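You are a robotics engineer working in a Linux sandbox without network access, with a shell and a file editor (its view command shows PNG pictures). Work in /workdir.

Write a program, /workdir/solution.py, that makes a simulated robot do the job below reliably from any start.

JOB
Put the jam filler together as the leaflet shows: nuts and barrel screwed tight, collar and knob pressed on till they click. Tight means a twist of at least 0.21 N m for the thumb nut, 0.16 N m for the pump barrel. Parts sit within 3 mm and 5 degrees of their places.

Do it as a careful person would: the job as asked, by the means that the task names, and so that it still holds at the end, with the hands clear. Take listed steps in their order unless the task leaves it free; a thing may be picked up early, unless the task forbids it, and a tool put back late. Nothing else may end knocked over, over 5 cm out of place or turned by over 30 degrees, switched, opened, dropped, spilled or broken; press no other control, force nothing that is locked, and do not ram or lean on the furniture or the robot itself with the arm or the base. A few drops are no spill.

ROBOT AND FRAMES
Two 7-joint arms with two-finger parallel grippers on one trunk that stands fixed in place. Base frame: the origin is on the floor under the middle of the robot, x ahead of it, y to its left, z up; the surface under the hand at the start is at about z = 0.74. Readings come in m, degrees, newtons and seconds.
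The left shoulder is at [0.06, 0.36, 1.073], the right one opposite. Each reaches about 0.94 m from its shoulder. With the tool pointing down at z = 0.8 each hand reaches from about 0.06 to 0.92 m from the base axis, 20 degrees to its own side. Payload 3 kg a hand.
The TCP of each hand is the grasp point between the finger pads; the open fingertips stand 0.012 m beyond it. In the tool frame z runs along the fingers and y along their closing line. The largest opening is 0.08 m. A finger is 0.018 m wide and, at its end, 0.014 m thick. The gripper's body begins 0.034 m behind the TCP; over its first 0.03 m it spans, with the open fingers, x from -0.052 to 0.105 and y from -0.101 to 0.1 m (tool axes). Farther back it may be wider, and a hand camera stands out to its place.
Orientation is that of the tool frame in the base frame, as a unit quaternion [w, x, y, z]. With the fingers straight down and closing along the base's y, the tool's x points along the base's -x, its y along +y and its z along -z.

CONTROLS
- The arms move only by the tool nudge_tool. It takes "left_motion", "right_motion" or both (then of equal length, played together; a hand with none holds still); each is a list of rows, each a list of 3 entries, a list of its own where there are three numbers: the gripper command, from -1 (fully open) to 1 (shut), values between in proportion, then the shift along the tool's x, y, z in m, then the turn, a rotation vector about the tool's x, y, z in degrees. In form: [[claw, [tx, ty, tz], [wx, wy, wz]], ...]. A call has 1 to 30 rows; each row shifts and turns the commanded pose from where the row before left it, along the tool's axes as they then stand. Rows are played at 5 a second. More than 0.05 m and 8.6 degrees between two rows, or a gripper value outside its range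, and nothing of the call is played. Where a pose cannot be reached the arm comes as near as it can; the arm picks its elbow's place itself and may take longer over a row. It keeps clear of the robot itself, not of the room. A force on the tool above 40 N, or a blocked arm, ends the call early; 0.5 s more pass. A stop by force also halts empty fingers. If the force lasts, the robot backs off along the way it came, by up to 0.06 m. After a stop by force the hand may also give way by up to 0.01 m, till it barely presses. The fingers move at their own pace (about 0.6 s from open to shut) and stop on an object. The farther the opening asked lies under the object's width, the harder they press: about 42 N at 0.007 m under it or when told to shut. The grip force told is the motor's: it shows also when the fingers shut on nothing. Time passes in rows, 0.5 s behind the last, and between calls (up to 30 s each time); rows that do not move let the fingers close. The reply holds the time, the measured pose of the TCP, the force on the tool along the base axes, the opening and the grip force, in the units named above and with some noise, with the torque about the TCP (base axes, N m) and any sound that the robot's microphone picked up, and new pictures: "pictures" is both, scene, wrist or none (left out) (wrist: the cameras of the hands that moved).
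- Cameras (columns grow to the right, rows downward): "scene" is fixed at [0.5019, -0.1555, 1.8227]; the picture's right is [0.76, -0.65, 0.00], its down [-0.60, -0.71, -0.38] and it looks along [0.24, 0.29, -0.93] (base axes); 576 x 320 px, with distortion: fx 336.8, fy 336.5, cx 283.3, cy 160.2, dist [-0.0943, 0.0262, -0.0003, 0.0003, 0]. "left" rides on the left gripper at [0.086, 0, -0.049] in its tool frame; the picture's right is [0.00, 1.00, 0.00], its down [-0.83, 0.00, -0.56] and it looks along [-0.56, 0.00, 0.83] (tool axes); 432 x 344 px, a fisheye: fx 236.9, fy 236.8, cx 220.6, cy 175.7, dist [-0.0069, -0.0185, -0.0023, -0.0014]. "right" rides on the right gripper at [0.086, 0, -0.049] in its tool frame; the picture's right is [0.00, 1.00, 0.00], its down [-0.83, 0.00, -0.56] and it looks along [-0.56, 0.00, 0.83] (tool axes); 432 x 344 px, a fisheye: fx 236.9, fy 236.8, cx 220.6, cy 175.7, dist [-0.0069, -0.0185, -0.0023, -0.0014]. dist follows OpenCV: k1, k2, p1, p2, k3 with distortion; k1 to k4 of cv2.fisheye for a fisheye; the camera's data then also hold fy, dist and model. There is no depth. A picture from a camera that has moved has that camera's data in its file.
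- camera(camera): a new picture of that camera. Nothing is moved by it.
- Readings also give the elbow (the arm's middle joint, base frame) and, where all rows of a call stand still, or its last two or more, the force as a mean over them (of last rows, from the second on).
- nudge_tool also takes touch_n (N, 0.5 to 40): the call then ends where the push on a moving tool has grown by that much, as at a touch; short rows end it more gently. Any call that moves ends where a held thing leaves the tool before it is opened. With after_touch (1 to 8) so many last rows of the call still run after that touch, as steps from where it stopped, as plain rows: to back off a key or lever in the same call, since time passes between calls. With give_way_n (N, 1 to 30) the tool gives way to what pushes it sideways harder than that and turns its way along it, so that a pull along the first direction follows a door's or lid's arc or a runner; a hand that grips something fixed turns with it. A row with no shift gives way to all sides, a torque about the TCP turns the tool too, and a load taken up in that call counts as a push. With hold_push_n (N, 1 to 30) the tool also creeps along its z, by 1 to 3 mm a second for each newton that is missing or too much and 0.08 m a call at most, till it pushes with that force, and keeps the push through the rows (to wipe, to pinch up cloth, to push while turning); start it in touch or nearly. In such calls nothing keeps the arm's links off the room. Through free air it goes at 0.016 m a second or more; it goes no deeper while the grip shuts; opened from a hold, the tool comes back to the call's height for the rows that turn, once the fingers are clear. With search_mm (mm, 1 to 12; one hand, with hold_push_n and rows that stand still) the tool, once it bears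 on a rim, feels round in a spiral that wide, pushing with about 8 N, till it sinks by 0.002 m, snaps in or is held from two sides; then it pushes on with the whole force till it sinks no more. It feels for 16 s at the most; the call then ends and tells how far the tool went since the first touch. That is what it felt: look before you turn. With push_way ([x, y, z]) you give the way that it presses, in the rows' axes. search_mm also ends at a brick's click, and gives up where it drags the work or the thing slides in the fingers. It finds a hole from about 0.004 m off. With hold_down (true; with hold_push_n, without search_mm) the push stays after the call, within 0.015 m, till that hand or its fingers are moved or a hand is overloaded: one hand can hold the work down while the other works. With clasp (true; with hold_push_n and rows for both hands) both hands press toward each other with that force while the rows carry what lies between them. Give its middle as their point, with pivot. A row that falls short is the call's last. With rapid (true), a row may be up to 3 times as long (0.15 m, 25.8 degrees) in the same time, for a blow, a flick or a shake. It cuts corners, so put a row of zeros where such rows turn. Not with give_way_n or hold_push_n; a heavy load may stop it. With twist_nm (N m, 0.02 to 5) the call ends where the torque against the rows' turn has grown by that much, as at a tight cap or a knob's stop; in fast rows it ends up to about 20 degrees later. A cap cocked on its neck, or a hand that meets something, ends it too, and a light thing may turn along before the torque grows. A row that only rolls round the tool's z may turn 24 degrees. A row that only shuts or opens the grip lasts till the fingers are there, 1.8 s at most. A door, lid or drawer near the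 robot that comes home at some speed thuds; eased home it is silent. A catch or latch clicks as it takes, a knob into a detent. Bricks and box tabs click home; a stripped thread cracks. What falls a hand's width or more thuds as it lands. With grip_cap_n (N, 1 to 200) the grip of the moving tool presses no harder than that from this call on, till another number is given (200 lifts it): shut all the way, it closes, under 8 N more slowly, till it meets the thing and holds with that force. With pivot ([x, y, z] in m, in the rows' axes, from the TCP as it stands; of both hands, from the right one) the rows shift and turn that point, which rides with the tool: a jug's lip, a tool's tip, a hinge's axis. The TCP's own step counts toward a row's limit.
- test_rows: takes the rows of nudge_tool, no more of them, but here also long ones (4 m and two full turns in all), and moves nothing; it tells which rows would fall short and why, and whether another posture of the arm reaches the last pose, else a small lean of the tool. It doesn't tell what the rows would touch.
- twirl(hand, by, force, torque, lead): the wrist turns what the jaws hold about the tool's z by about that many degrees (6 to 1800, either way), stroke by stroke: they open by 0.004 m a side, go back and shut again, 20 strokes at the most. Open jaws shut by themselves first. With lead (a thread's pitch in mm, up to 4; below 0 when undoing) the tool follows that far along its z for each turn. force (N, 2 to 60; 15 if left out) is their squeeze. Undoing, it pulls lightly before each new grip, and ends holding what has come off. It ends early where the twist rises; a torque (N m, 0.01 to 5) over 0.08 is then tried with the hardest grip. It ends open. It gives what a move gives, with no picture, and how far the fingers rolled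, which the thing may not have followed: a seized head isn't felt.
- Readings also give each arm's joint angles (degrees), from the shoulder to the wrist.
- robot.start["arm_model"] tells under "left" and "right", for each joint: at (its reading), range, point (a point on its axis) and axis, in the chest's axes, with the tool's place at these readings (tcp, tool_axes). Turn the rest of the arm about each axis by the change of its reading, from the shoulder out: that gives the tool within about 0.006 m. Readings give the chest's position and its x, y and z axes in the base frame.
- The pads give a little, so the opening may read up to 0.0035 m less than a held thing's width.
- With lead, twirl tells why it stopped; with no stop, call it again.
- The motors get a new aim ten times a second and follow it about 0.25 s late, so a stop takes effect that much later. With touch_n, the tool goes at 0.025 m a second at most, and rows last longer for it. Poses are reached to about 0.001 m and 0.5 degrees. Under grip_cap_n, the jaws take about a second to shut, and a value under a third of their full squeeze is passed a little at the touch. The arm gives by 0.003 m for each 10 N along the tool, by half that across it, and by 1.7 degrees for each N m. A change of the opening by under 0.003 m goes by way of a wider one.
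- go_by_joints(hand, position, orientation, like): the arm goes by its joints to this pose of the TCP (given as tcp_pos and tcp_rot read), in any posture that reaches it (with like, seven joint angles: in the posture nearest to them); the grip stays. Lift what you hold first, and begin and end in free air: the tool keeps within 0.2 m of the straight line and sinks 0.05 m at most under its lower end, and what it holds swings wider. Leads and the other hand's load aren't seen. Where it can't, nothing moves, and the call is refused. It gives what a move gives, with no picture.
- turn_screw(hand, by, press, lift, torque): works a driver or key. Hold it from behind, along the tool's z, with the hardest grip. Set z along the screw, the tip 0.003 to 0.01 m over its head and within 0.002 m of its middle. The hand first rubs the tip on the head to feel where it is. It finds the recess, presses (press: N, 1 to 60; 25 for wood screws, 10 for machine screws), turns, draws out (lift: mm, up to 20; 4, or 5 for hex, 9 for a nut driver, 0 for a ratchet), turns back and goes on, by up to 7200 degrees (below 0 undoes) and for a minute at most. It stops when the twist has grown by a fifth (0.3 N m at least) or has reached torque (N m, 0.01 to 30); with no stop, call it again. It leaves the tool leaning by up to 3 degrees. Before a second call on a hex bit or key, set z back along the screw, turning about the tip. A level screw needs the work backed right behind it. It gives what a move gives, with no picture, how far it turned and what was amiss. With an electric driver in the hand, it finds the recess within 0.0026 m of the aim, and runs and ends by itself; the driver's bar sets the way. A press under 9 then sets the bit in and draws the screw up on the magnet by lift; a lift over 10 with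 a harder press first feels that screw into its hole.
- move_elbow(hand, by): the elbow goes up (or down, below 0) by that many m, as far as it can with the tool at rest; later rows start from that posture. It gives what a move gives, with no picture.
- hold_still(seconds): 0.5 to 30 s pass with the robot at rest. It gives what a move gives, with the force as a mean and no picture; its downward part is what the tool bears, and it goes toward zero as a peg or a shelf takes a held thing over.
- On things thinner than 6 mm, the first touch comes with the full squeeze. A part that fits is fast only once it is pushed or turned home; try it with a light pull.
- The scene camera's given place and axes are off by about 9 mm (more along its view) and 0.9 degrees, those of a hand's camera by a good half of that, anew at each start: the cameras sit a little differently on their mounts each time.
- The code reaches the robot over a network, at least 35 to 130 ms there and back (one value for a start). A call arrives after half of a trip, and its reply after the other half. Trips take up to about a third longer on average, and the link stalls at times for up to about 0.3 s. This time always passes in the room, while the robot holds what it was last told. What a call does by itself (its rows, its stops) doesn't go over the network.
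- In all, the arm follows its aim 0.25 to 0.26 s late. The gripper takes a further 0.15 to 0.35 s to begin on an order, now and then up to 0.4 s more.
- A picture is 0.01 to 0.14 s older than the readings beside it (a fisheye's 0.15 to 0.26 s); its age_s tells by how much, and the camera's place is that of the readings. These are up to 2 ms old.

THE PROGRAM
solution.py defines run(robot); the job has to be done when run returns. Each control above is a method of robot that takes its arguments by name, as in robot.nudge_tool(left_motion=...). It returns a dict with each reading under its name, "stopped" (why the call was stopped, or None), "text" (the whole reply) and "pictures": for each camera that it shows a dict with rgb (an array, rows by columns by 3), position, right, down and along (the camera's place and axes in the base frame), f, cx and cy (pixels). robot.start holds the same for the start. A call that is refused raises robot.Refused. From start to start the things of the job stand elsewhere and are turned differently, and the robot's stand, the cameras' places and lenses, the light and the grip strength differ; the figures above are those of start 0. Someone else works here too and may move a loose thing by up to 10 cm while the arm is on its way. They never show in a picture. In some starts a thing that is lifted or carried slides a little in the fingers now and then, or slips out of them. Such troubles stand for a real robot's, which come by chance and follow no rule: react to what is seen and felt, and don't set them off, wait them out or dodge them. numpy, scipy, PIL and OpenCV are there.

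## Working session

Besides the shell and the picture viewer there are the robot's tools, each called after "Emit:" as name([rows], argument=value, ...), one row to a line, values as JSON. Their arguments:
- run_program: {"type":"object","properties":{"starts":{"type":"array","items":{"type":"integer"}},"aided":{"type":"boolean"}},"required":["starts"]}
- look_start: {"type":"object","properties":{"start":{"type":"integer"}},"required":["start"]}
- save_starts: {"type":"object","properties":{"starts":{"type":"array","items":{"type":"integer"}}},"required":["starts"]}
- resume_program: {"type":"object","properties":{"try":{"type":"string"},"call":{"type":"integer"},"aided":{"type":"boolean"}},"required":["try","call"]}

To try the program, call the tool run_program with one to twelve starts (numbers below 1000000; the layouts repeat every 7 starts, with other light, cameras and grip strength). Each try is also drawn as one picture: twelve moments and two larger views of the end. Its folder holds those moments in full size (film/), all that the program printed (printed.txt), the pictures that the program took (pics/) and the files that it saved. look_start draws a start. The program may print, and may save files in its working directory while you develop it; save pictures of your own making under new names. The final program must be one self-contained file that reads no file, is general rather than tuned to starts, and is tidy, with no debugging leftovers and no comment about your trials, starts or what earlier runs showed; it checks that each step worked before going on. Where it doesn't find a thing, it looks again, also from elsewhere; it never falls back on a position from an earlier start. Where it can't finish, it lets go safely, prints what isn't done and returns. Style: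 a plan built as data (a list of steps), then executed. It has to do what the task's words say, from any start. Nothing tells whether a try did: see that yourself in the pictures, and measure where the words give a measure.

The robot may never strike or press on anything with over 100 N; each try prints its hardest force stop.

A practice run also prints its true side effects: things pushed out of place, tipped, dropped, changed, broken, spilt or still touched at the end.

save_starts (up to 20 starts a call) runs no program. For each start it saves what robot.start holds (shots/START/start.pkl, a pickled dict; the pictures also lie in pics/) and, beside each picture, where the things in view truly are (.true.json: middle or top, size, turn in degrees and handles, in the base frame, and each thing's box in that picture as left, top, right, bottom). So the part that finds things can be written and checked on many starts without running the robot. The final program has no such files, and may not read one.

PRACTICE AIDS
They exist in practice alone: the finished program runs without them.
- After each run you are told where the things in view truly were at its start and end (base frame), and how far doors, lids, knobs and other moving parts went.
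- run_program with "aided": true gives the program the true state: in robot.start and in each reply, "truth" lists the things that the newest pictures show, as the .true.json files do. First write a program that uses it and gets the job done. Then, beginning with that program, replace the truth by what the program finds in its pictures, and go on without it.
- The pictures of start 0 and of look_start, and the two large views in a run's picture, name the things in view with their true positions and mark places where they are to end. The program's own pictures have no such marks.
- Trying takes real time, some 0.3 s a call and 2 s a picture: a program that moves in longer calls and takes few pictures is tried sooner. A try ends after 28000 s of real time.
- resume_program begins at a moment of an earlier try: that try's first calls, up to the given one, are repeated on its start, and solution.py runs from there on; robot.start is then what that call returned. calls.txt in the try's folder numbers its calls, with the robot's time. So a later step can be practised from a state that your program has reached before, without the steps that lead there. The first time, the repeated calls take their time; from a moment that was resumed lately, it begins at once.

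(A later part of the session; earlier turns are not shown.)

```bash
cd /workdir && cat src/a_geometry.py src/b_vision.py
```

```text
"""Puts the jam filler together in the order of its leaflet.

Every thing is modelled as a few convex pieces. The same model serves to find a thing in
the hand cameras' pictures (by its outline) and to keep the hands clear of it. The job
is the list PLAN at the end of this file; run() works through it and checks each step.
Shapes are written in millimetres, everything else is in metres, degrees and newtons.
"""
import re
from dataclasses import dataclass, replace
from functools import lru_cache
from itertools import product

import cv2
import numpy as np
from scipy.spatial import ConvexHull, cKDTree
from scipy.spatial.transform import Rotation

MM = 0.001
TABLE = 0.74
UP = np.array([0.0, 0.0, 1.0])
FINGERS_DOWN = np.diag([-1.0, 1.0, -1.0])


class Setback(Exception):
    """Something did not go as planned; the step may be tried again."""


# ---------------------------------------------------------------- poses (4 x 4 matrices)

def turn(vector):
    """The rotation matrix of a rotation vector in degrees."""
    return Rotation.from_rotvec(vector, degrees=True).as_matrix()


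def turn_of(matrix):
    return Rotation.from_matrix(matrix[:3, :3]).as_rotvec(degrees=True)


def frame(place=(0, 0, 0), axes=np.eye(3)):
    pose = np.eye(4)
    pose[:3, :3], pose[:3, 3] = axes, place
    return pose


def inverse(pose):
    return frame(-pose[:3, :3].T @ pose[:3, 3], pose[:3, :3].T)


def apply(pose, points):
    return np.asarray(points) @ pose[:3, :3].T + pose[:3, 3]


def shifted(pose, by):
    return frame(pose[:3, 3] + by, pose[:3, :3])


def spun(pose, angle, about=None, axis=UP):
    """The pose turned about an axis through a point (its own origin if none is given)."""
    about = pose[:3, 3] if about is None else about
    rotation = turn(np.asarray(axis) * angle)
    return frame(about + rotation @ (pose[:3, 3] - about), rotation @ pose[:3, :3])


def length(vector):
    return float(np.linalg.norm(vector))


def unit(vector):
    return vector / np.maximum(np.linalg.norm(vector, axis=-1, keepdims=True), 1e-12)


def bearing(vector):
    return float(np.degrees(np.arctan2(vector[1], vector[0])))


def heading(angle):
    return np.array([np.cos(np.radians(angle)), np.sin(np.radians(angle)), 0.0])


def wrap(angle, middle=0.0):
    return middle + (angle - middle + 180) % 360 - 180


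def swing(start, end):
    """The shortest rotation vector that takes one direction to another."""
    axis = np.cross(start, end)
    return unit(axis) * np.degrees(np.arctan2(length(axis), np.dot(start, end)))


def tool_axes(yaw, tilt=0.0):
    """Fingers down and camera looking towards yaw, then fingers raised that way by tilt."""
    return turn(UP * yaw) @ turn([0, -tilt, 0]) @ FINGERS_DOWN


# ---------------------------------------------------------------- shapes

class Piece:
    """A convex solid, or a flat mark on one. Its tone says how its outline shows."""

    def __init__(self, tone, points, solid=True):
        self.tone = tone
        self.points = np.asarray(points, float) * MM
        self.middle = self.points.mean(0)
        self.radius = float(np.linalg.norm(self.points - self.middle, axis=1).max())
        self.hull = ConvexHull(self.points) if solid else None
        self.planes = np.unique(self.hull.equations.round(6), axis=0) if solid else None

    def skin(self, spacing):
        """Points spread over the solid's surface."""
        patches = []
        for a, b, c in self.points[self.hull.simplices]:
            n = int(max(length(b - a), length(c - a), length(c - b)) / spacing) + 1
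            i, j = np.nonzero(np.add.outer(np.arange(n + 1), np.arange(n + 1)) <= n)
            patches.append(a + np.outer(i / n, b - a) + np.outer(j / n, c - a))
        return np.vstack(patches)

    def gap(self, points):
        """A lower bound of each point's distance from the solid, negative inside it."""
        return (points @ self.planes[:, :3].T + self.planes[:, 3]).max(1)

    def crossing(self, eye, points):
        """Where the lines from the eye (0) to the points (1) enter and leave the solid."""
        slope = (points - eye) @ self.planes[:, :3].T
        height = self.planes[:, :3] @ eye + self.planes[:, 3]
        share = -height / np.where(np.abs(slope) < 1e-12, 1e-12, slope)
        return np.where(slope < 0, share, 0).max(1), np.where(slope >= 0, share, 99).min(1)


def rings(profile, at=(0, 0), forward=False):
    """Circles (radius, height) round an upright axis, or round one that points along -y."""
    angle = np.linspace(0, 2 * np.pi, 36, endpoint=False)
    x, y, z = np.hstack([[r * np.cos(angle), r * np.sin(angle), np.full(36, h)] for r, h in profile])
    return np.c_[x + at[0], -z, y + at[1]] if forward else np.c_[x + at[0], y + at[1], z]


def lathe(tone, *profile, **where):
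    return Piece(tone, rings(profile, **where))


def disc(tone, radius, height, **where):
    return Piece(tone, rings([(radius, height + 0.05)], **where), solid=False)


def box(tone, xs, ys, zs):
    return Piece(tone, list(product(xs, ys, zs)), solid=len(zs) > 1)


class Shape:
    """Pieces in one frame: the origin is in the middle of the foot, z points up."""

    def __init__(self, *pieces):
        self.pieces = pieces
        self.solids = [piece for piece in pieces if piece.hull is not None]
        self.corners = np.vstack([piece.points for piece in self.solids])
        self.middle = (self.corners.min(0) + self.corners.max(0)) / 2
        self.radius = float(np.linalg.norm(self.corners - self.middle, axis=1).max())
        self.height = float(self.corners[:, 2].max())
        self._skin = None

    def joined(self, other, offset):
        return Shape(*self.pieces, *[Piece(piece.tone, apply(offset, piece.points) / MM, piece.hull is not None)
                                     for piece in other.pieces])

    @property
    def skin(self):
        if self._skin is None:
            points = np.vstack([self.corners] + [[piece.middle, *piece.skin(3 * MM)] for piece in self.solids])
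            self._skin = points[np.unique(np.round(points / (4 * MM)), axis=0, return_index=True)[1]]
        return self._skin


SIDES = (-1, 1)
SHAPES = {
    "base": Shape(
        box("dark", (-119.5, 119.5), (-64.5, 64.5), (2.6, 11.7)),
        box("red", (-75.3, 75.3), (-60.2, -19.8), (11.9,)),
        *[lathe(None, (12, 12), (12, 39.2), at=(82 * s, 25)) for s in SIDES],
        *[lathe("steel", (4, 39.2), (4, 88), (3, 89), at=(82 * s, 25)) for s in SIDES]),
    "block": Shape(
        box(None, (-95, 95), (-24, 24), (0, 31.7)),
        box("faint", (-95.2, 95.2), (-24.1, 24.1), (31.75,)),
        disc("blue", 20.9, 31.8, at=(-36, 0)),
        disc("unblue", 14.6, 31.8, at=(-36, 0)),
        disc("dim", 14.2, 31.8, at=(36, 0)),
        *[disc("dim", 4.5, 31.8, at=(82 * s, 0)) for s in SIDES],
        *[lathe("steel", (9.8, 24), (9.8, 42), at=(45 * s, 15.8), forward=True) for s in SIDES]),
    "board": Shape(
        box("yellow", (-125, 125), (-95, 95), (1, 6)),
        lathe(None, (13.7, 6), (13.7, 20), at=(-90, 55)),
        lathe(None, (9, 6), (9, 12), at=(75, -57)),
        *[box(None, (u - 11, u + 11), (v - 3, v + 3), (6, 23))
          for u in (-85, -15) for v in (-70, -12)]),
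    "nut": Shape(
        lathe("dark", (13.5, 5), (14, 5.8), (14, 13.8), (13.2, 14.7)),
        lathe("dark", (8, 0), (8, 5)),
        disc("dark", 4.2, 14.7)),
    "nozzle": Shape(
        lathe("steel", (5.8, 0), (5.8, 17.5)),
        lathe("red", (8.4, 17.3), (9.2, 18.3), (9.2, 37), (8.4, 38)),
        lathe("steel", (3.5, 38), (3.5, 82), (2.4, 92)),
        disc("dim", 1.7, 92)),
    "barrel": Shape(
        lathe("steel", (13.9, 0), (13.9, 26.5)),
        lathe("steel", (17, 26), (17.8, 27.5), (17.8, 43), (17, 44)),
        lathe("steel", (13.9, 44), (13.9, 75)),
        disc("dim", 11.1, 75)),
    "piston": Shape(
        lathe("steel", (9.8, 0), (9.8, 24)),
        lathe("steel", (3.95, 24), (3.95, 111), (3.2, 112))),
    "collar": Shape(
        lathe("green", (18.4, 0), (18.4, 15.9)),
        disc("dim", 5.2, 15.9)),
    "knob": Shape(
        lathe("red", (8.3, 0), (8.3, 15.4)),
        lathe("red", (16.5, 15.4), (18.5, 17.4), (18.5, 27.3), (15.5, 29.3), (8, 30.8))),
    "cage": Shape(
        lathe("blue", (13.7, 0), (13.7, 36.3)),
        disc("dim", 11, 36.3)),
    "ball": Shape(
        lathe("steel", *[(9 * np.sin(a), 9 - 9 * np.cos(a)) for a in np.linspace(0.15, 3, 13)])),
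    "hopper": Shape(
        lathe("steel", (17.7, 0), (17.7, 22)),
        lathe("steel", (17.7, 22), (48, 58.5), (48, 100.2)),
        disc("steel", 44.8, 100.2)),
    "lid": Shape(
        lathe(None, (44, 0), (44, 8)),
        lathe(None, (49.9, 8), (49.9, 10.4)),
        disc("faint", 49.9, 10.4),
        lathe("blue", (7.5, 10.5), (7.5, 22.5)),
        lathe("blue", (11.5, 22.5), (11.5, 32.8), (9, 33.6))),
}

HAND = Shape(
    Piece(None, [(x * w, y * 101, z) for x in SIDES for y in SIDES for w, z in ((21, -34), (32, -100))]),
    box(None, (-52, -20), (-20, 20), (-88, -44)),
    lathe(None, (46, -100), (46, -250)),
    box(None, (72, 105), (-15, 15), (-68, -36)),
    Piece(None, [(x, y * 6, z + dz) for x, z in ((20, -86), (80, -58)) for y in SIDES for dz in (-6, 6)]))
PALM = Shape(HAND.pieces[0])


@lru_cache(maxsize=None)
def fingers(opening):
    """Both fingers in the tool frame, at an opening in whole millimetres."""
    half, pieces = opening / 2, []
    for side in SIDES:
        pieces.append(box(None, (-9, 9), (side * half, side * (half + 14)), (-11, 12)))
        pieces.append(Piece(None, [(x * w, side * (half + y), z) for x in SIDES for w, y, z in (
            (9, 7, -11), (9, 15, -11), (10.5, 4, -36), (10.5, 27, -36), (10.5, 27, -26))]))
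    return Shape(*pieces)


class Thing:
    """A thing and where it is believed to be: in the room, or relative to what carries it."""

    def __init__(self, name, kind):
        self.name, self.kind, self.shape = name, kind, SHAPES[kind]
        self.carrier = None
        self.offset = None
        self.fitted = False
        self.views = []
        self.last_seen = None

    @property
    def known(self):
        return self.offset is not None

    @property
    def pose(self):
        return self.offset if self.carrier is None else self.carrier.pose @ self.offset

    @pose.setter
    def pose(self, pose):
        self.offset = pose if self.carrier is None else inverse(self.carrier.pose) @ pose

    @property
    def place(self):
        return self.pose[:3, 3]

    @property
    def middle(self):
        return apply(self.pose, self.shape.middle)

    def lose(self):
        self.last_seen = np.r_[self.middle[:2], TABLE]
        self.carrier, self.offset, self.fitted, self.views = None, None, False, []

    def attach(self, carrier):
        pose = self.pose
        self.carrier = carrier
        self.pose = pose

    @property
    def root(self):
        """The loose thing that this one is fixed to, or itself."""
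        return self.carrier.root if self.fitted else self


def clearance(shape, pose, cloud, limit=0.02):
    """How near a shape at this pose comes to a cloud of points, up to a limit."""
    corners = apply(pose, shape.corners)
    near = cloud[cloud[:, 2] > corners[:, 2].min() - limit]
    local = apply(inverse(pose), near[within(near, corners, limit)])
    least = limit
    for piece in shape.solids:
        inside = within(local, piece.points, limit)
        if inside.any():
            least = min(least, float(piece.gap(local[inside]).min()))
    return least


def within(points, corners, margin):
    return np.all((points > corners.min(0) - margin) & (points < corners.max(0) + margin), axis=1)


def lowest(shape, pose):
    return float(apply(pose, shape.corners)[:, 2].min())


# ---------------------------------------------------------------- pictures

def balance(first, second):
    return (first - second) / (first + second + 0.15)


def brightness(rgb):
    return np.log(rgb.mean(-1) + 0.05)


TONES = {
    "red": lambda rgb: balance(rgb[..., 0], rgb[..., 1]) / 0.35,
    "green": lambda rgb: balance(rgb[..., 1], rgb[..., 0]) / 0.2,
    "blue": lambda rgb: balance(rgb[..., 2], rgb[..., 0]) / 0.25,
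    "unblue": lambda rgb: balance(rgb[..., 0], rgb[..., 2]) / 0.25,
    "yellow": lambda rgb: balance(rgb[..., 1], rgb[..., 2]) / 0.3,
    "dark": lambda rgb: -brightness(rgb) / 0.45,
    "dim": lambda rgb: -brightness(rgb) / 0.25,
}
PLAIN = {"steel": 0.35, "faint": 0.2}


def contrast(tone, inside, outside):
    """How well two colours fit the inside and the outside of an outline, from -1 to 1."""
    if tone in PLAIN:
        change = np.linalg.norm(np.log(inside + 0.05) - np.log(outside + 0.05), axis=-1) / PLAIN[tone]
    else:
        change = TONES[tone](inside) - TONES[tone](outside)
    return np.clip(change, -1, 1)


class Picture:
    """A fisheye picture of a hand camera, with its colours scaled so that the counter is white."""

    def __init__(self, data, arm, hands):
        self.arm, self.hands = arm, hands
        self.told = frame(data["position"], Rotation.from_matrix(
            np.array([data["right"], data["down"], data["along"]], float).T).as_matrix())
        self.focal = np.array([data["f"], data["fy"]], float)
        self.centre = np.array([data["cx"], data["cy"]], float)
        self.dist = np.asarray(data["dist"], float)
        rgb = np.asarray(data["rgb"], np.float32)
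        self.size = np.array(rgb.shape[1::-1])
        sample = rgb[::4, ::4].reshape(-1, 3) + 1
        sample = sample[sample.min(1) > 0.62 * sample.max(1)]
        white = np.median(sample[sample.sum(1) >= np.median(sample.sum(1))], axis=0)
        self.rgb = cv2.GaussianBlur(rgb / white.astype(np.float32), (0, 0), 0.6)

    @property
    def eye(self):
        return self.told @ self.arm.mount

    def stretch(self, angle):
        square = angle * angle
        k = self.dist
        return 1 + square * (k[0] + square * (k[1] + square * (k[2] + square * k[3])))

    def project(self, points):
        local = apply(inverse(self.eye), points)
        aside = np.hypot(local[..., 0], local[..., 1]) + 1e-12
        angle = np.minimum(np.arctan2(aside, local[..., 2]), 1.4)
        return local[..., :2] * (angle * self.stretch(angle) / aside)[..., None] * self.focal + self.centre

    def rays(self, pixels):
        flat = (np.asarray(pixels, float) - self.centre) / self.focal
        bent = np.linalg.norm(flat, axis=-1, keepdims=True) + 1e-12
        angle = bent
        for _ in range(6):
            angle = np.minimum(bent / self.stretch(angle), 1.4)
        return np.concatenate([flat / bent * np.sin(angle), np.cos(angle)], -1) @ self.eye[:3, :3].T

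    def on_level(self, pixels, height):
        """Where the pixels' rays meet a level plane."""
        rays, origin = self.rays(pixels), self.eye[:3, 3]
        return origin + rays * ((height - origin[2]) / np.minimum(rays[..., 2:], -1e-3))

    def shows(self, pixels, margin=5):
        inside = np.all((pixels > margin) & (pixels < self.size - 1 - margin), axis=-1)
        return inside & (np.linalg.norm((pixels - self.centre) / self.focal, axis=-1) < 0.98)

    def colours(self, pixels, smooth=cv2.INTER_LINEAR):
        pixels = pixels.astype(np.float32)
        return np.maximum(cv2.remap(self.rgb, pixels[..., 0], pixels[..., 1], smooth,
                                    borderMode=cv2.BORDER_REPLICATE), 0)

    def pixel_size(self, point):
        return length(point - self.eye[:3, 3]) / self.focal[0]

    def blobs(self, tone):
        """The pixels of each patch of this tone."""
        if tone == "dark":
            level = brightness(self.rgb)
            around = cv2.morphologyEx(level, cv2.MORPH_CLOSE, np.ones((71, 71), np.uint8))
            mask = (level < around - 0.65) & (self.rgb.min(-1) > 0.5 * self.rgb.max(-1) - 0.03)
        else:
            mask = TONES[tone](self.rgb) > 0.7
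            if tone in ("green", "blue"):
                mask &= self.rgb.argmax(-1) == (1 if tone == "green" else 2)
            if tone == "yellow":
                mask &= self.rgb[..., 0] > 0.9 * self.rgb[..., 1]
        count, labels, stats, _ = cv2.connectedComponentsWithStats(mask.astype(np.uint8))
        return [np.argwhere(labels == k)[:, ::-1] for k in range(1, count) if stats[k, cv2.CC_STAT_AREA] >= 25]


# ---------------------------------------------------------------- outlines

def rim_of(piece, pose, picture, spacing):
    """Points along a piece's outline as the picture sees it, and the way along it at each."""
    points = apply(pose, piece.points)
    eye = picture.eye
    sight = points - eye[:3, 3]
    ahead = unit(sight.mean(0))
    depth = sight @ ahead
    if depth.min() < 0.005:
        return np.zeros((0, 3)), np.zeros((0, 3))
    right = unit(np.cross(eye[:3, 1], ahead))
    flat = np.c_[sight @ right, sight @ np.cross(ahead, right)] / depth[:, None] * picture.focal
    loop = cv2.convexHull(flat.astype(np.float32), returnPoints=False).ravel()
    loop = np.append(loop, loop[0])
    run = np.r_[0, np.cumsum(np.linalg.norm(np.diff(flat[loop], axis=0), axis=1))]
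    marks = np.linspace(0, run[-1], int(np.clip(run[-1] / spacing, 8, 500 / spacing)), endpoint=False)
    marks += marks[1] / 2
    leg = np.clip(np.searchsorted(run, marks) - 1, 0, len(loop) - 2)
    start, way = points[loop[leg]], points[loop[leg + 1]] - points[loop[leg]]
    share = (marks - run[leg]) / np.maximum(run[leg + 1] - run[leg], 1e-9)
    return start + way * share[:, None], unit(way)


def outline(shape, pose, picture, others=(), spacing=2.5):
    """The visible outline of a shape: for each piece its tone, points, pixels and outward normals."""
    origin = picture.eye[:3, 3]
    centre = apply(pose, shape.middle) - origin
    screens = [(piece, pose, True) for piece in shape.solids]
    for other, where in list(others) + picture.hands:
        for piece in other.solids:
            to_piece = apply(where, piece.middle) - origin
            along = np.clip(to_piece @ unit(centre), 0, length(centre))
            if length(to_piece - along * unit(centre)) < piece.radius + shape.radius:
                screens.append((piece, where, False))
    parts = []
    for piece in shape.pieces:
        if piece.tone is None:
            continue
        points, ways = rim_of(piece, pose, picture, spacing)
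        pixels = picture.project(points)
        along = unit(picture.project(points + ways * 1e-4) - pixels)
        normals = np.c_[along[:, 1], -along[:, 0]]
        seen = picture.shows(pixels)
        if not seen.any():
            continue
        distance = np.linalg.norm(points - origin, axis=1)
        probes = [origin + picture.rays(pixels + normals * out) * distance[:, None] for out in (-1, 2.5)]
        for screen, where, own in screens:
            if screen is piece:
                continue
            back = inverse(where)
            merges = own and piece.hull is not None and screen.tone == piece.tone
            for probe in probes:
                enter, leave = screen.crossing(apply(back, origin), apply(back, probe))
                seen &= ~((enter < leave) & (merges | (enter < 1 - (4 if own else 2) * MM / distance)))
        if seen.any():
            parts.append((piece.tone, points[seen], pixels[seen], normals[seen]))
    return parts


def match_edges(parts, picture, reach):
    """Looks across an outline for the picture's edges: points, normals, misfit in pixels, trust."""
    steps = np.arange(-reach - 2, reach + 2.01, 0.5)
    found = []
    for tone, points, pixels, normals in parts:
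        profile = picture.colours(pixels[:, None] + steps[None, :, None] * normals[:, None], cv2.INTER_CUBIC)
        slope = np.linalg.norm(profile[:, 2:] - profile[:, :-2], axis=-1)
        before, here, after = slope[:, 2:-4], slope[:, 3:-3], slope[:, 4:-2]
        trust = contrast(tone, profile[:, :-8], profile[:, 8:]) * ((here >= before) & (here >= after))
        trust *= np.minimum(1, here / (0.4 * here.max(1, keepdims=True) + 1e-6))
        best = (trust * (1 - 0.35 * np.abs(steps[4:-4]) / reach)).argmax(1)
        pick = np.arange(len(best)), best
        bend = np.minimum(before[pick] - 2 * here[pick] + after[pick], -1e-6)
        misfit = steps[4:-4][best] + np.clip(0.25 * (before[pick] - after[pick]) / bend, -0.5, 0.5)
        found.append((points, normals, misfit, np.maximum(trust[pick], 0)))
    if not found:
        return np.zeros((0, 3)), np.zeros((0, 2)), np.zeros(0), np.zeros(0)
    return tuple(np.concatenate(column) for column in zip(*found))


def sensitivity(picture, points, normals, about):
    """How far the points move along their normals, in pixels, per mm and degree in a frame."""
    pixels = picture.project(points)
    slope = np.stack([((picture.project(points + 1e-5 * axis) - pixels) * normals).sum(1) / 1e-5
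                      for axis in np.eye(3)], axis=1)
    torque = np.cross(points - about[:3, 3], slope)
    return np.hstack([slope @ about[:3, :3] * MM, np.radians(torque @ about[:3, :3])])


def robust_step(slopes, misfit, trust, freedom, so_far, reach):
    """The change that best explains the misfit; freedom is how far each unknown may stray."""
    free = freedom > 0
    slopes, prior = slopes[:, free], (1.0 / freedom[free]) ** 2
    step = np.zeros(free.sum())
    for scale in np.geomspace(reach, max(0.45, reach / 6), 8):
        weight = trust / (1 + ((misfit - slopes @ step) / scale) ** 2)
        normal = slopes.T @ (slopes * weight[:, None]) + np.diag(prior)
        step = np.linalg.solve(normal, slopes.T @ (weight * misfit) - prior * so_far[free])
    change = np.zeros(len(freedom))
    change[free] = step
    return change


def nudge(change):
    return frame(change[:3] * MM, turn(change[3:]))


def agreement(misfit, trust):
    """The share of an outline that lies on edges of the right kind."""
    if len(misfit) < 12:
        return 0.0
    return float(np.mean(np.minimum(1, 2 * trust) * (np.abs(misfit) < 1.3)))


def fit(shape, pose, pictures, freedom, about=None, others=(), reaches=(5, 3, 2)):
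    """Moves a shape onto the pictures' edges, within its freedom (mm, degrees) in a frame."""
    about = frame(pose[:3, 3]) if about is None else about
    freedom, so_far, start = np.array(freedom, float), np.zeros(6), pose
    for reach in reaches:
        slopes, misfits, trusts = [], [], []
        for picture in pictures:
            points, normals, misfit, trust = match_edges(outline(shape, pose, picture, others), picture, reach)
            slopes.append(sensitivity(picture, points, normals, about @ frame(so_far[:3] * MM)))
            misfits.append(misfit)
            trusts.append(trust)
        slopes, misfit, trust = np.vstack(slopes), np.concatenate(misfits), np.concatenate(trusts)
        change = robust_step(slopes, misfit, trust, freedom, so_far, reach)
        so_far += change
        pose = about @ nudge(so_far) @ inverse(about) @ start
    return pose, agreement(misfit - slopes @ change, trust)


def likeness(shape, pose, picture, shifts, others=(), spacing=6.0):
    """For each shift of a shape, how strongly the picture shows its outline there."""
    total, count = np.zeros(len(shifts)), 0
    for tone, points, _, normals in outline(shape, pose, picture, others, spacing):
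        pixels = picture.project(points[None] + shifts[:, None])
        across = contrast(tone, picture.colours(pixels - 2 * normals), picture.colours(pixels + 2 * normals))
        total += (across * picture.shows(pixels)).sum(1)
        count += len(points)
    return total / max(count, 10)


def scan(shape, pose, picture, shifts, others=(), spacing=6.0):
    """The best of these shifts of a shape, and its likeness there."""
    scores = likeness(shape, pose, picture, shifts, others, spacing)
    sizes = np.linalg.norm(shifts, axis=1)
    best = int((scores - 0.04 * sizes / sizes.max()).argmax())
    return shifted(pose, shifts[best]), float(scores[best])


def slide(shape, pose, picture, span, others=(), spacing=6.0):
    """The best place for a shape within a level span, and its likeness there."""
    step = 2 * picture.pixel_size(apply(pose, shape.middle))
    marks = np.arange(-np.ceil(span / step), np.ceil(span / step) + 1) * step
    return scan(shape, pose, picture, np.array(list(product(marks, marks, [0]))), others, spacing)


def calibrate(arm, thing, pictures, others):
    """Finds how a hand's camera really sits, from several views of one thing at rest."""
    freedom = np.array([8, 8, 8, 1, 1, 1, 30, 30, 0, 0, 0, 10], float)
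    so_far = np.r_[arm.mount[:3, 3] / MM, turn_of(arm.mount), np.zeros(6)]
    for round_, reach in enumerate((3, 8, 5, 3, 2, 2)):
        slopes, misfits, trusts = [], [], []
        for picture in pictures:
            pose = thing.pose
            if round_ == 0:
                pose, _ = slide(thing.shape, pose, picture, 0.03, others)
                pose, _ = fit(thing.shape, pose, [picture], (20, 20, 20, 0, 0, 5), None, others, (8, 5, 3))
            points, normals, misfit, trust = match_edges(outline(thing.shape, pose, picture, others), picture, reach)
            believed = apply(thing.pose @ inverse(pose), points)
            misfits.append(misfit + ((picture.project(points) - picture.project(believed)) * normals).sum(1))
            slopes.append(np.hstack([-sensitivity(picture, believed, normals, picture.eye),
                                     sensitivity(picture, believed, normals, frame(thing.place))]))
            trusts.append(trust)
        slopes, misfit, trust = np.vstack(slopes), np.concatenate(misfits), np.concatenate(trusts)
        change = robust_step(slopes, misfit, trust, freedom, so_far, 20 if round_ == 0 else reach)
        so_far += change
        arm.mount = nudge(so_far[:6])
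        thing.pose = shifted(spun(thing.pose, change[11]), change[6:9] * MM)
    return agreement(misfit - slopes @ change, trust)
```

```bash
cd /workdir && cat src/c_motion.py src/d_search.py
```

```text
# ---------------------------------------------------------------- arms

def split(pose, near):
    """A tool's axes as a yaw (the one nearest to a given yaw) and a lean off the vertical."""
    lean = swing(-UP, pose[:3, 2])
    upright = turn(lean).T @ pose[:3, :3] @ FINGERS_DOWN
    return wrap(bearing(upright[:, 0]), near), lean


def apart(first, second):
    return length(first[:3, 3] - second[:3, 3])


class Arm:
    """One arm: its latest readings, its reach and the ways to move it."""

    LONGEST, WRIST_BEHIND, WRIST_ASIDE = 0.719, 0.207, 0.088
    CAMERA_PLACE, CAMERA_SIGHT = np.array([0.086, 0, -0.049]), unit(np.array([-0.56, 0, 0.83]))

    def __init__(self, robot, side):
        self.robot, self.side = robot, side
        self.outward = 1 if side == "left" else -1
        self.shoulder = np.add(robot.start["chest position"], robot.start["arm_model"][side]["point"][0])
        self.rest = frame(self.shoulder + (0.38, 0.03 * self.outward, -0.03), FINGERS_DOWN)
        self.mount = np.eye(4)
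        self.load = None
        self.claw = -1.0
        self.heard = []
        self.read(robot.start)

    def read(self, reply):
        w, x, y, z = reply[f"{self.side}_tcp_rot"]
        self.pose = frame(reply[f"{self.side}_tcp_pos"], Rotation.from_quat([x, y, z, w]).as_matrix())
        roll = self.outward * reply[f"{self.side}_joint angles"][-1]
        self.yaw = split(self.pose, self.facing(self.pose[:3, 3]) + roll)[0]
        self.force = np.array(reply[f"{self.side}_force"], float)
        self.moment = np.array(reply[f"{self.side}_moment"], float)
        self.opening = reply[f"{self.side}_grip_width"]
        self.stopped = reply["stopped"]
        self.heard += re.findall(r"\w+", " ".join(re.findall(r"heard: (.*)", reply["text"])))

    @property
    def fingers(self):
        return fingers(round(max(self.opening, 0) / MM))

    def facing(self, point):
        return bearing(point - self.shoulder)

    def yaw_for(self, pose):
        """A pose's yaw as the wrist would have to wind to it."""
        return split(pose, self.facing(pose[:3, 3]) - 45 * self.outward)[0]

    def winding(self, pose):
        return self.outward * (self.yaw_for(pose) - self.facing(pose[:3, 3]))

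    def slack(self, pose):
        """How much of the arm's length is to spare at a pose."""
        along = pose[:3, 2]
        wrist = pose[:3, 3] - self.WRIST_BEHIND * along - self.shoulder
        depth = wrist @ along
        return self.LONGEST - float(np.hypot(length(wrist - depth * along) - self.WRIST_ASIDE, depth))

    def within_reach(self, pose, spare=2 * MM):
        """The pose, drawn towards the shoulder if it is too far out."""
        for _ in range(4):
            pose = shifted(pose, heading(self.facing(pose[:3, 3])) * min(0.0, self.slack(pose) - spare))
        return pose

    def vantage(self, target, distance, winding=0.0, lean=0.0):
        """A pose whose camera looks at a point, with the fingers raised outwards by lean."""
        facing = self.facing(target)
        axes = turn(-lean * heading(facing + 90)) @ tool_axes(facing + self.outward * winding)
        place = target - axes @ (distance * self.CAMERA_SIGHT + self.CAMERA_PLACE)
        return self.within_reach(frame(place, axes), 0.01)

    def line(self, start, end, step=0.04):
        """Poses from start to end that are at most one row apart."""
        yaw, lean = split(start, self.yaw)
        to_yaw, to_lean = split(end, yaw)
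        if abs(to_yaw - yaw) > 15:
            to_yaw = self.yaw_for(end)
        count = int(max(apart(start, end) / step, (abs(to_yaw - yaw) + length(to_lean - lean)) / 8)) + 1
        return [frame(start[:3, 3] + share * (end - start)[:3, 3],
                      turn(lean + share * (to_lean - lean)) @ tool_axes(yaw + share * (to_yaw - yaw)))
                for share in np.arange(1, count + 1) / count]

    def call(self, control, **arguments):
        self.read(getattr(self.robot, control)(**arguments))

    def play(self, poses, **options):
        """Takes the tool through these poses; it ends early where a call is stopped."""
        steps = [inverse(before) @ after for before, after in zip([self.pose] + poses, poses)]
        rows = [[self.claw, step[:3, 3].tolist(), turn_of(step).tolist()] for step in steps]
        for first in range(0, len(rows), 30):
            self.call("nudge_tool", **{f"{self.side}_motion": rows[first:first + 30]}, **options)
            if self.stopped:
                break

    def follow(self, poses, **options):
        """Plays poses through free air and checks that the tool arrived."""
        self.play(poses, **options)
        if not self.stopped and 0.005 < apart(self.pose, poses[-1]) < 0.025:
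            self.play(self.line(self.pose, poses[-1], 0.01), **options)
        if self.stopped or apart(self.pose, poses[-1]) > 0.012:
            raise Setback(f"the {self.side} hand did not arrive ({self.stopped or 'out of reach'})")

    def move(self, pose, step=0.04, **options):
        self.follow(self.line(self.pose, pose, step), **options)

    def settle(self, pose, tolerance=0.5 * MM, tries=5):
        """Corrects what the joints' friction leaves of a move."""
        for attempt in range(tries):
            error = inverse(self.pose) @ pose
            shift, lean = error[:3, 3], turn_of(error)
            if length(shift) < tolerance and length(lean) < 0.7:
                break
            share = 0.7 if attempt else 1.0
            self.move(self.pose @ frame(share * shift, turn(share * lean * min(1, length(lean)))), 0.01)

    def feel(self, pose, force, step=1.5 * MM):
        """Moves slowly towards a pose and tells whether a touch ended the move."""
        self.play(self.line(self.pose, pose, step), touch_n=force)
        return bool(self.stopped)

    def roll(self, angle, rows, **options):
        """Turns the tool about its own axis, clockwise as seen from the wrist."""
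        motion = [[self.claw, [0, 0, 0], [0, 0, angle / rows]]] * rows
        self.call("nudge_tool", **{f"{self.side}_motion": motion}, **options)

    def push(self, way, force, rows=5, **options):
        """Presses along a direction with a steady force."""
        self.roll(0, rows, hold_push_n=force, push_way=(way @ self.pose[:3, :3]).tolist(), **options)

    def grip(self, opening):
        """Sets the fingers; at 0 they shut with all their force."""
        self.claw = float(np.clip(1 - opening / 0.04, -1, 1))
        self.play([self.pose])

    def pause(self, seconds=0.5):
        self.call("hold_still", seconds=seconds)

    def look(self):
        self.pause()
        data = self.robot.camera(camera=self.side)["pictures"][self.side]
        return Picture(data, self, [(self.fingers, self.pose), (PALM, self.pose)])


# ---------------------------------------------------------------- finding things

@dataclass(frozen=True)
class Mark:
    """The coloured patch that gives a thing away: tone, middle and sides (mm), step in yaw."""
    tone: str
    point: tuple
    sides: tuple
    step: int = 360


MARKS = {
    "base": Mark("red", (0, -40, 12), (40, 150), 90),
    "board": Mark("yellow", (0, 0, 6), (190, 250), 90),
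    "block": Mark("blue", (-36, 0, 32), (42, 42), 4),
    "lid": Mark("blue", (0, 0, 23), (23, 28)),
    "cage": Mark("blue", (0, 0, 18), (27, 40)),
    "collar": Mark("green", (0, 0, 9), (37, 40)),
    "knob": Mark("red", (0, 0, 23), (37, 40)),
    "nut": Mark("dark", (0, 0, 9), (28, 30)),
    "nozzle": Mark("red", (0, 0, 28), (18, 21), 10),
}
FORWARDS = turn([90, 0, 0]) @ turn([0, 0, 90])
RACK = {
    "left nozzle": frame(np.array([-85, -4, 22]) * MM, FORWARDS),
    "right nozzle": frame(np.array([-15, -4, 22]) * MM, FORWARDS),
    "barrel": frame(np.array([-25, 55, 6]) * MM),
    "piston": frame(np.array([-90, 55, 6]) * MM),
    "hopper": frame(np.array([70, 40, 6]) * MM),
    "ball": frame(np.array([75, -57, 10]) * MM),
}
LOOSE = ("base", "board", "block", "lid", "cage", "collar", "knob", "left nut", "right nut")
RESTING = (8, 8, 0, 0, 0, 5)
SEEN = 0.55


class Scene:
    """All that is known about the counter and the things on it."""

    def __init__(self):
        self.things = {name: Thing(name, name.split()[-1]) for name in LOOSE + tuple(RACK)}
        self.front = None

    def __getitem__(self, name):
        return self.things[name]

    def known(self, *without):
        return [thing for thing in self.things.values() if thing.known and thing not in without]

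    def small(self):
        """The things that stand loose and may be put aside."""
        return [thing for thing in self.known() if thing.name in LOOSE[3:] + ("hopper",) and thing.carrier is None]

    def cloud(self, *without):
        return np.vstack([np.zeros((0, 3))] + [apply(thing.pose, thing.shape.skin) for thing in self.known(*without)])

    def screens(self, *without):
        return [(other.shape, other.pose) for other in self.known(*without)]

    def touched(self):
        for thing in self.things.values():
            thing.views = []

    def confirm(self, thing, picture, span=0.01):
        """Checks that a resting thing is about where it is thought to be, and measures it anew."""
        thing, block = thing.root, self["block"]
        shape, others = thing.shape, self.screens(thing)
        if block.fitted and block.root is thing:
            shape, others = shape.joined(block.shape, block.offset), self.screens(thing, block)
        pose, quality = fit(shape, thing.pose, [picture], RESTING, None, others)
        if quality < 0.85:
            nearby = slide(shape, thing.pose, picture, span, others)[0]
            second = fit(shape, nearby, [picture], RESTING, None, others)
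            pose, quality = second if second[1] > quality + 0.05 else (pose, quality)
        log("confirm", thing, pose, quality, picture)  #DEV
        if quality < SEEN:
            return False
        thing.views = (thing.views[-1:] if apart(pose, thing.pose) < 2.5 * MM else []) + [picture]
        if len(thing.views) > 1:
            pose = fit(shape, pose, thing.views, RESTING, None, others, (3, 2))[0]
        thing.pose = pose
        return True

    def sound(self, part, home, travel, picture):
        """Measures a part that should be on its way into a seat: its pose and how well that fits."""
        others = self.screens(part)
        trials = []
        for start in np.arange(0, travel + 1, 12) * MM:
            shifts = np.outer(np.arange(-6, 6.1, 0.5) * MM, home[:3, 2])
            pose = scan(part.shape, home @ frame(start * UP), picture, shifts, others, 4)[0]
            trials.append(fit(part.shape, pose, [picture], (0.1, 0.1, 3, 0.5, 0.5, 0), pose, others))
        pose, quality = max(trials, key=lambda trial: trial[1])
        log("sound", part, pose, quality, picture)  #DEV
        return pose, quality

    def proposals(self, thing, picture):
        """Poses at which the picture might show the thing, from the patches of its colour."""
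        mark, others = MARKS[thing.kind], self.screens(thing)
        point = np.array(mark.point) * MM
        for pixels in picture.blobs(mark.tone):
            patch = picture.on_level(pixels, TABLE + point[2])
            centre, sides, angle = cv2.minAreaRect((patch[:, :2] / MM).astype(np.float32))
            ratio = np.sort(sides) / mark.sides
            centre = np.r_[np.array(centre) * MM, TABLE + point[2]]
            if ratio.min() < 0.55 or ratio[0] > 1.6 or ratio[1] > 2.4 or picture.pixel_size(centre) > 2.5 * MM:
                continue
            poses = [frame(centre, turn(UP * (angle + yaw))) @ frame(-point) for yaw in range(0, 360, mark.step)]
            span = max(0.006, 0.08 * mark.sides[1] * MM)
            if len(poses) > 4:
                poses = sorted(poses, key=lambda pose: -slide(thing.shape, pose, picture, 3 * MM, (), 12)[1])[:3]
            yield max((slide(thing.shape, pose, picture, span, others) for pose in poses), key=lambda x: x[1])[0]

    def find(self, thing, pictures):
        """Looks for a thing all over these pictures and tells whether it is there."""
        others, cloud = self.screens(thing), self.cloud(thing)
        found = []
        for picture in pictures:
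            for pose in self.proposals(thing, picture):
                pose, quality = fit(thing.shape, pose, [picture], RESTING, None, others)
                fresh = all(apart(pose, earlier) > 3 * MM for _, earlier in found)
                if fresh and quality > 0.4 and clearance(thing.shape, pose, cloud) > -4 * MM:
                    pose, quality = fit(thing.shape, pose, pictures, RESTING, None, others)
                    found.append((quality, pose))
                    log("found", thing, pose, quality, picture)  #DEV
        quality, pose = max(found, key=lambda x: x[0], default=(0, None))
        if quality >= SEEN:
            thing.pose, thing.views = pose, []
        return quality >= SEEN

    def stock_board(self, pictures):
        """Takes the washed parts to be in their holders, with the board the way round that fits."""
        def evidence(pose):
            return sum(slide(self[name].shape, pose @ holder, picture, 0.005)[1]
                       for name, holder in RACK.items() for picture in pictures)

        board = self["board"]
        board.pose = max((board.pose, spun(board.pose, 180)), key=evidence)
        for name, holder in RACK.items():
            self[name].pose = board.pose @ holder

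    def find_front(self, pictures):
        """Finds the counter's front edge: the first sharp line that runs all across."""
        xs, ys = np.arange(0.35, 0.8, 0.002), np.arange(-0.3, 0.6, 0.01)
        points = np.stack(np.broadcast_arrays(xs[:, None], ys[None], TABLE), -1)
        steps = []
        for picture in pictures:
            pixels = picture.project(points)
            level, shown = np.log(picture.colours(pixels)[..., 2] + 0.05), picture.shows(pixels)
            steps.append(np.where(shown[6:] & shown[:-6], level[6:] - level[:-6], np.nan))
        steps = np.hstack(steps)
        counted = np.isfinite(steps).sum(1) >= 20
        self.front = float(xs[3:-3][counted][np.nanmedian(steps[counted], axis=1).argmax()])
```

```bash
cd /workdir && cat src/e_handling.py
```

```text
# ---------------------------------------------------------------- handling things

@dataclass(frozen=True)
class Grip:
    """Where the pads' middle goes on a thing, its width there and the play of the open fingers (mm)."""
    point: tuple
    width: float
    play: float = 9
    spins: tuple = (0,)
    pitches: tuple = tuple(range(-140, 141, 10))
    asides: tuple = (0,)

    @property
    def opening(self):
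        return round(self.width + 2 * self.play)

    def holds(self):
        """The tool poses, in the thing's frame, that make this grip."""
        for spin, pitch, aside in product(self.spins, self.pitches, self.asides):
            axes = tool_axes(spin, pitch)
            yield frame((self.point + axes @ (0, aside, -3)) * MM, axes)


ALL_ROUND = tuple(range(0, 360, 15))
GRIPS = {
    "block": Grip((0, 0, 19), 48, 11, spins=(0, 180), pitches=(0,)),
    "nut": Grip((0, 0, 12), 28),
    "nozzle": Grip((0, 0, 31), 18.4, 7),
    "barrel": Grip((0, 0, 60), 27.8),
    "piston": Grip((0, 0, 98), 7.9),
    "collar": Grip((0, 0, 13), 36.8),
    "knob": Grip((0, 0, 23), 37),
    "cage": Grip((0, 0, 29), 27.4),
    "ball": Grip((0, 0, 11), 18, 6),
    "hopper": Grip((0, 0, 88), 3.2, 8, pitches=(0,), asides=(-46.4, 46.4)),
    "lid": Grip((0, 0, 27), 23),
}
NEVER = -np.inf


def first(pair):
    return pair[0]


def sweep(shape, poses):
    return np.vstack([apply(pose, shape.skin[::3]) for pose in poses])


def spins_of(thing):
    return (0,) if thing.kind in ("base", "block") else ALL_ROUND


class Worker:
    """Both arms at work on the scene."""

    def __init__(self, robot):
        self.arms = self.left, self.right = Arm(robot, "left"), Arm(robot, "right")
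        self.scene = Scene()
        self.reserved = np.zeros((0, 3))

    # ------------------------------------------------------------ getting about

    def travel(self, arm, goal, near=0.0):
        """Goes up, across and down to a pose, no higher than what lies between calls for."""
        if apart(arm.pose, goal) < near:
            return
        for other in self.arms:
            if other is not arm and apart(other.pose, other.rest) > 0.03:
                other.follow(self.route(other, other.rest))
        arm.follow(self.route(arm, goal))

    def route(self, arm, goal):
        cloud = self.scene.cloud(arm.load)
        shapes = [(HAND, np.eye(4)), (arm.fingers, np.eye(4))]
        shapes += [(arm.load.shape, arm.load.offset)] if arm.load else []
        floor = TABLE + (0.02 if arm.load else 0.045 if apart(arm.pose, goal) < 0.08 else 0.1)

        def room(pose):
            return min(min(clearance(shape, pose @ offset, cloud), lowest(shape, pose @ offset) - floor + 0.012)
                       for shape, offset in shapes)

        heights = arm.pose[2, 3], goal[2, 3]
        for height in np.r_[0, np.arange(min(heights), 1.16, 0.012)]:
            over_start = shifted(arm.pose, UP * max(0, height - heights[0]))
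            over_goal = shifted(goal, UP * max(0, height - heights[1]))
            across = [over_start] + arm.line(over_start, over_goal, 0.015)
            if all(room(arm.within_reach(pose)) >= 0.012 for pose in across):
                legs = (arm.pose, over_start, 0.025), (over_start, over_goal, 0.04), (over_goal, goal, 0.025)
                return [arm.within_reach(pose, MM) for start, end, step in legs for pose in arm.line(start, end, step)]
        raise Setback("there is no clear way for the hand")

    def view(self, arm, target, distance, winding=0.0, lean=0.0):
        self.travel(arm, arm.vantage(target, distance, winding, lean))
        return arm.look()

    def locate(self, thing):
        """Looks for a lost thing, first round where it was last seen and then all along the counter."""
        near = thing.last_seen
        targets = [(near, 0.26, winding) for winding in (0, -70, 60)]
        targets += [(np.array([self.scene.front + 0.26, y, TABLE]), 0.34, 0) for y in (0.5, 0.25, 0, -0.25)]
        pictures = []
        for target, distance, winding in targets:
            arm = self.left if target[1] > 0 else self.right
            pictures.append(self.view(arm, target, distance, winding))
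            trace("LOST", [(t['centre'], t['yaw'], t['tilt']) for t in DEV['truth'] if KIND.get(t['name']) == thing.kind])  #DEV
            if len(pictures) > 1 and thing.kind in MARKS and self.scene.find(thing, pictures):
                return
        raise Setback(f"the {thing.name} is nowhere to be seen")

    def recover(self):
        """Gets the hands out of whatever went wrong."""
        for arm in self.arms:
            arm.pause()
            if arm.load and (arm.opening / MM < GRIPS[arm.load.kind].width - 3 or arm.opening < MM):
                trace("DROPPED", arm.load.name, arm.load.middle); DEV['lost'] = arm.load.kind  #DEV
                arm.load.lose()
                arm.load = None
            if arm.load is None and apart(arm.pose, arm.rest) > 0.03:
                self.let_go(arm)

    # ------------------------------------------------------------ choosing a hold

    @staticmethod
    def ease(arm, tool, opening, cloud, own):
        """How much room and reach a hand has on coming down to a pose; NEVER if too little."""
        lean, winding = length(swing(-UP, tool[:3, 2])), arm.winding(tool)
        slack = min(arm.slack(tool), arm.slack(shifted(tool, 0.04 * UP)))
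        if lean > 52 or abs(tool[2, 1]) > 0.12 or not -180 < winding < 95 or slack < 2 * MM:
            return NEVER
        body, tips = lowest(HAND, tool) - TABLE, lowest(fingers(opening), tool) - TABLE
        for rise in (0, 0.015, 0.03, 0.05, 0.08):
            pose = shifted(tool, rise * UP)
            body = min(body, clearance(HAND, pose, cloud), clearance(HAND, pose, own))
            tips = min(tips, clearance(fingers(opening), pose, cloud))
            if body < 3 * MM or tips < 0.5 * MM:
                return NEVER
        return (min(body, 0.015) + min(tips, 0.004) + min(slack, 0.012) / 2) / MM - 0.1 * lean - 0.015 * abs(winding)

    def easiest(self, arm, thing, pose, hold, opening, cloud):
        """The ease and pose of the best way to have this hold on a thing at a pose."""
        own = apply(pose, thing.shape.skin)
        tools = [pose @ frame(axes=turn(UP * spin)) @ hold for spin in spins_of(thing)]
        return max(((self.ease(arm, tool, opening, cloud, own), tool) for tool in tools), key=first)

    def choose(self, thing, goal, grip, ignored=()):
        """The arm and hold that serve best both where a thing is and where it is to go."""
        cloud = self.scene.cloud(thing, *ignored)
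        for arm in self.arms[::-1] if thing.name in RACK and not thing.fitted else self.arms:
            best, choice = NEVER, None
            for hold in grip.holds():
                ease, tool = self.easiest(arm, thing, thing.pose, hold, grip.opening, cloud)
                if ease > NEVER:
                    ease += self.easiest(arm, thing, goal, hold, grip.opening - 6, cloud)[0]
                if ease > best:
                    best, choice = ease, inverse(thing.pose) @ tool
            if choice is not None:
                trace("choose", thing.name, arm.side, best, split(thing.pose @ choice, 0))  #DEV
                return arm, choice
        return None, None

    # ------------------------------------------------------------ taking and leaving

    def check(self, thing, picture):
        """Measures a resting thing anew; if it has gone, the step has to start over."""
        if not self.scene.confirm(thing, picture):
            thing.root.lose()
            raise Setback(f"the {thing.name} is not where it was")

    def seize(self, arm, thing, grip, hold):
        """Comes down over a thing, looking twice on the way, and shuts the fingers on it."""
        arm.claw = 1 - grip.opening * MM / 0.04
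        self.travel(arm, shifted(thing.pose @ hold, 0.045 * UP))
        self.check(thing, arm.look())
        arm.settle(shifted(thing.pose @ hold, 0.045 * UP), 3 * MM)
        if arm.feel(thing.pose @ hold, 4, 4 * MM) and apart(arm.pose, thing.pose @ hold) > 3.5 * MM:
            raise Setback(f"the fingers met something on their way to the {thing.name}")
        self.check(thing, arm.look())
        arm.settle(thing.pose @ hold, 0.8 * MM, 3)
        arm.grip(0)
        if not -4.5 < arm.opening / MM - grip.width < 2:
            raise Setback(f"the fingers missed the {thing.name}")

    def pick(self, arm, thing, grip, hold):
        self.seize(arm, thing, grip, hold)
        error = apply(inverse(thing.pose @ hold), arm.pose[:3, 3])
        thing.carrier, thing.offset = arm, frame(-error * (1, 0, 1)) @ inverse(hold)
        arm.load, thing.views, thing.fitted = thing, [], False

    @staticmethod
    def keep_hold(arm):
        if arm.opening / MM < GRIPS[arm.load.kind].width - 5 or arm.opening < MM:
            raise Setback(f"the {arm.load.name} has slipped out of the fingers")

    def examine(self, arm, picture):
        """Measures how the load sits in the fingers, where it may have slid or turned."""
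        thing, tool = arm.load, arm.pose
        pose, quality = fit(thing.shape, thing.pose, [picture], (1, 0.3, 0.5, 0.3, 0.5, 0.4), tool)
        shifts = np.array(list(product(np.arange(-14, 14.1), [0], np.arange(-8, 22.1)))) * MM @ tool[:3, :3].T
        starts = [scan(thing.shape, spun(thing.pose, pitch, tool[:3, 3], tool[:3, 1]), picture, shifts)
                  for pitch in (0, -8, 8, -16, 16, -26, 26)]
        for start, _ in starts[:1] + sorted(starts[1:], key=lambda start: -start[1])[:2]:
            slid = fit(thing.shape, start, [picture], (3, 0.3, 3, 0.3, 3, 0.4), tool)
            if slid[1] > quality + 0.1:
                pose, quality = slid
        log("held", thing, pose, quality, picture)  #DEV
        self.keep_hold(arm)
        if quality < 0.4:
            raise Setback(f"the {thing.name} is not to be seen in the fingers")
        thing.pose = pose

    def let_go(self, arm, play=6 * MM):
        """Opens the fingers and lifts them off."""
        arm.grip(arm.opening + 2 * play)
        if arm.load:
            arm.load.attach(None)
            arm.load = None
        arm.move(arm.within_reach(shifted(arm.pose, 0.04 * UP), MM), 0.012)

    def tool_for(self, arm, goal):
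        """The best tool pose that has the load at a goal."""
        thing = arm.load
        opening = round(arm.opening / MM) + 12
        ease, tool = self.easiest(arm, thing, goal, inverse(thing.offset), opening, self.scene.cloud(thing))
        if ease == NEVER:
            raise Setback(f"the {thing.name} cannot be brought to its place as it is held")
        return tool

    def fetch(self, thing, goal):
        """Gets a thing into a hand that can take it to a goal, first making room if need be."""
        if thing.carrier in self.arms:
            return thing.carrier
        grip = GRIPS[thing.kind]
        arm, hold = self.choose(thing, goal(), grip)
        if arm is None:
            arm, hold = self.choose(thing, goal(), grip, self.scene.small())
            if arm is None:
                raise Setback(f"no hand can take the {thing.name} to its place")
            shapes = HAND, fingers(grip.opening)
            self.clear_away(np.vstack([sweep(shape, [thing.pose @ hold]) for shape in shapes]), thing, 0.005)
        self.pick(arm, thing, grip, hold)
        return arm

    def set_down(self, arm, goal):
        """Stands the load on the counter."""
        thing, tool = arm.load, self.tool_for(arm, goal)
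        self.travel(arm, shifted(tool, 0.012 * UP))
        self.examine(arm, arm.look())
        tool = shifted(tool, UP * (TABLE - lowest(thing.shape, tool @ thing.offset)))
        arm.feel(shifted(tool, -1.5 * MM * UP), 2)
        self.let_go(arm)
        thing.pose = frame(np.r_[thing.place[:2], TABLE])

    # ------------------------------------------------------------ making room

    def free_spot(self, thing, near, swept, arms):
        """A bare place on the counter, near a point and off a swept cloud, that these arms reach."""
        taken = np.vstack([self.scene.cloud(thing), self.reserved, swept])[:, :2]
        radius = float(np.abs(thing.shape.corners[:, :2]).max())
        spread = self.scene.cloud()[:, 1]
        spots = np.array([(x, y, TABLE) for x in np.arange(self.scene.front + radius + 0.035, 0.9, 0.01)
                          for y in np.arange(spread.min() - 0.03, spread.max() + 0.03, 0.01)])
        room = cKDTree(taken).query(spots[:, :2])[0] - radius
        cost = np.linalg.norm(spots - near, axis=1) - 6 * np.minimum(room, 0.05)
        for spot in spots[np.argsort(cost)][room[np.argsort(cost)] > 0.025]:
            if all(arm.slack(frame(spot + 0.02 * UP, FINGERS_DOWN)) > 0.015 for arm in arms):
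                return frame(spot)
        raise Setback(f"there is no room to put the {thing.name} aside")

    def clear_away(self, swept, spared=None, margin=0.012):
        """Puts aside the small things that lie in a swept cloud."""
        for thing in self.scene.small():
            if thing is not spared and clearance(thing.shape, thing.pose, swept) < margin:
                nearer = min(self.arms, key=lambda arm: length(thing.place - arm.shoulder))
                spot = self.free_spot(thing, thing.place, swept, [nearer if thing.name in RACK else self.left])
                trace("aside", thing.name, thing.place, spot[:3, 3])  #DEV
                self.set_down(self.fetch(thing, lambda: spot), spot)

    def drag(self, thing, grips, by, result):
        """Slides a thing along the counter by a handle, with the first of these grips that will do."""
        for grip in grips:
            arm, hold = self.choose(thing, shifted(thing.pose, by), grip)
            if arm:
                break
        else:
            raise Setback(f"the {thing.name} is out of reach")
        self.seize(arm, thing, grip, hold)
        arm.play(arm.line(arm.pose, shifted(arm.pose, by), 5 * MM))
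        self.let_go(arm, 0.012)
        thing.pose, thing.views = result, []
        if not self.scene.find(thing, [self.view(arm, thing.middle, 0.24)]):
            raise Setback(f"the {thing.name} is not where it was drawn to")
```

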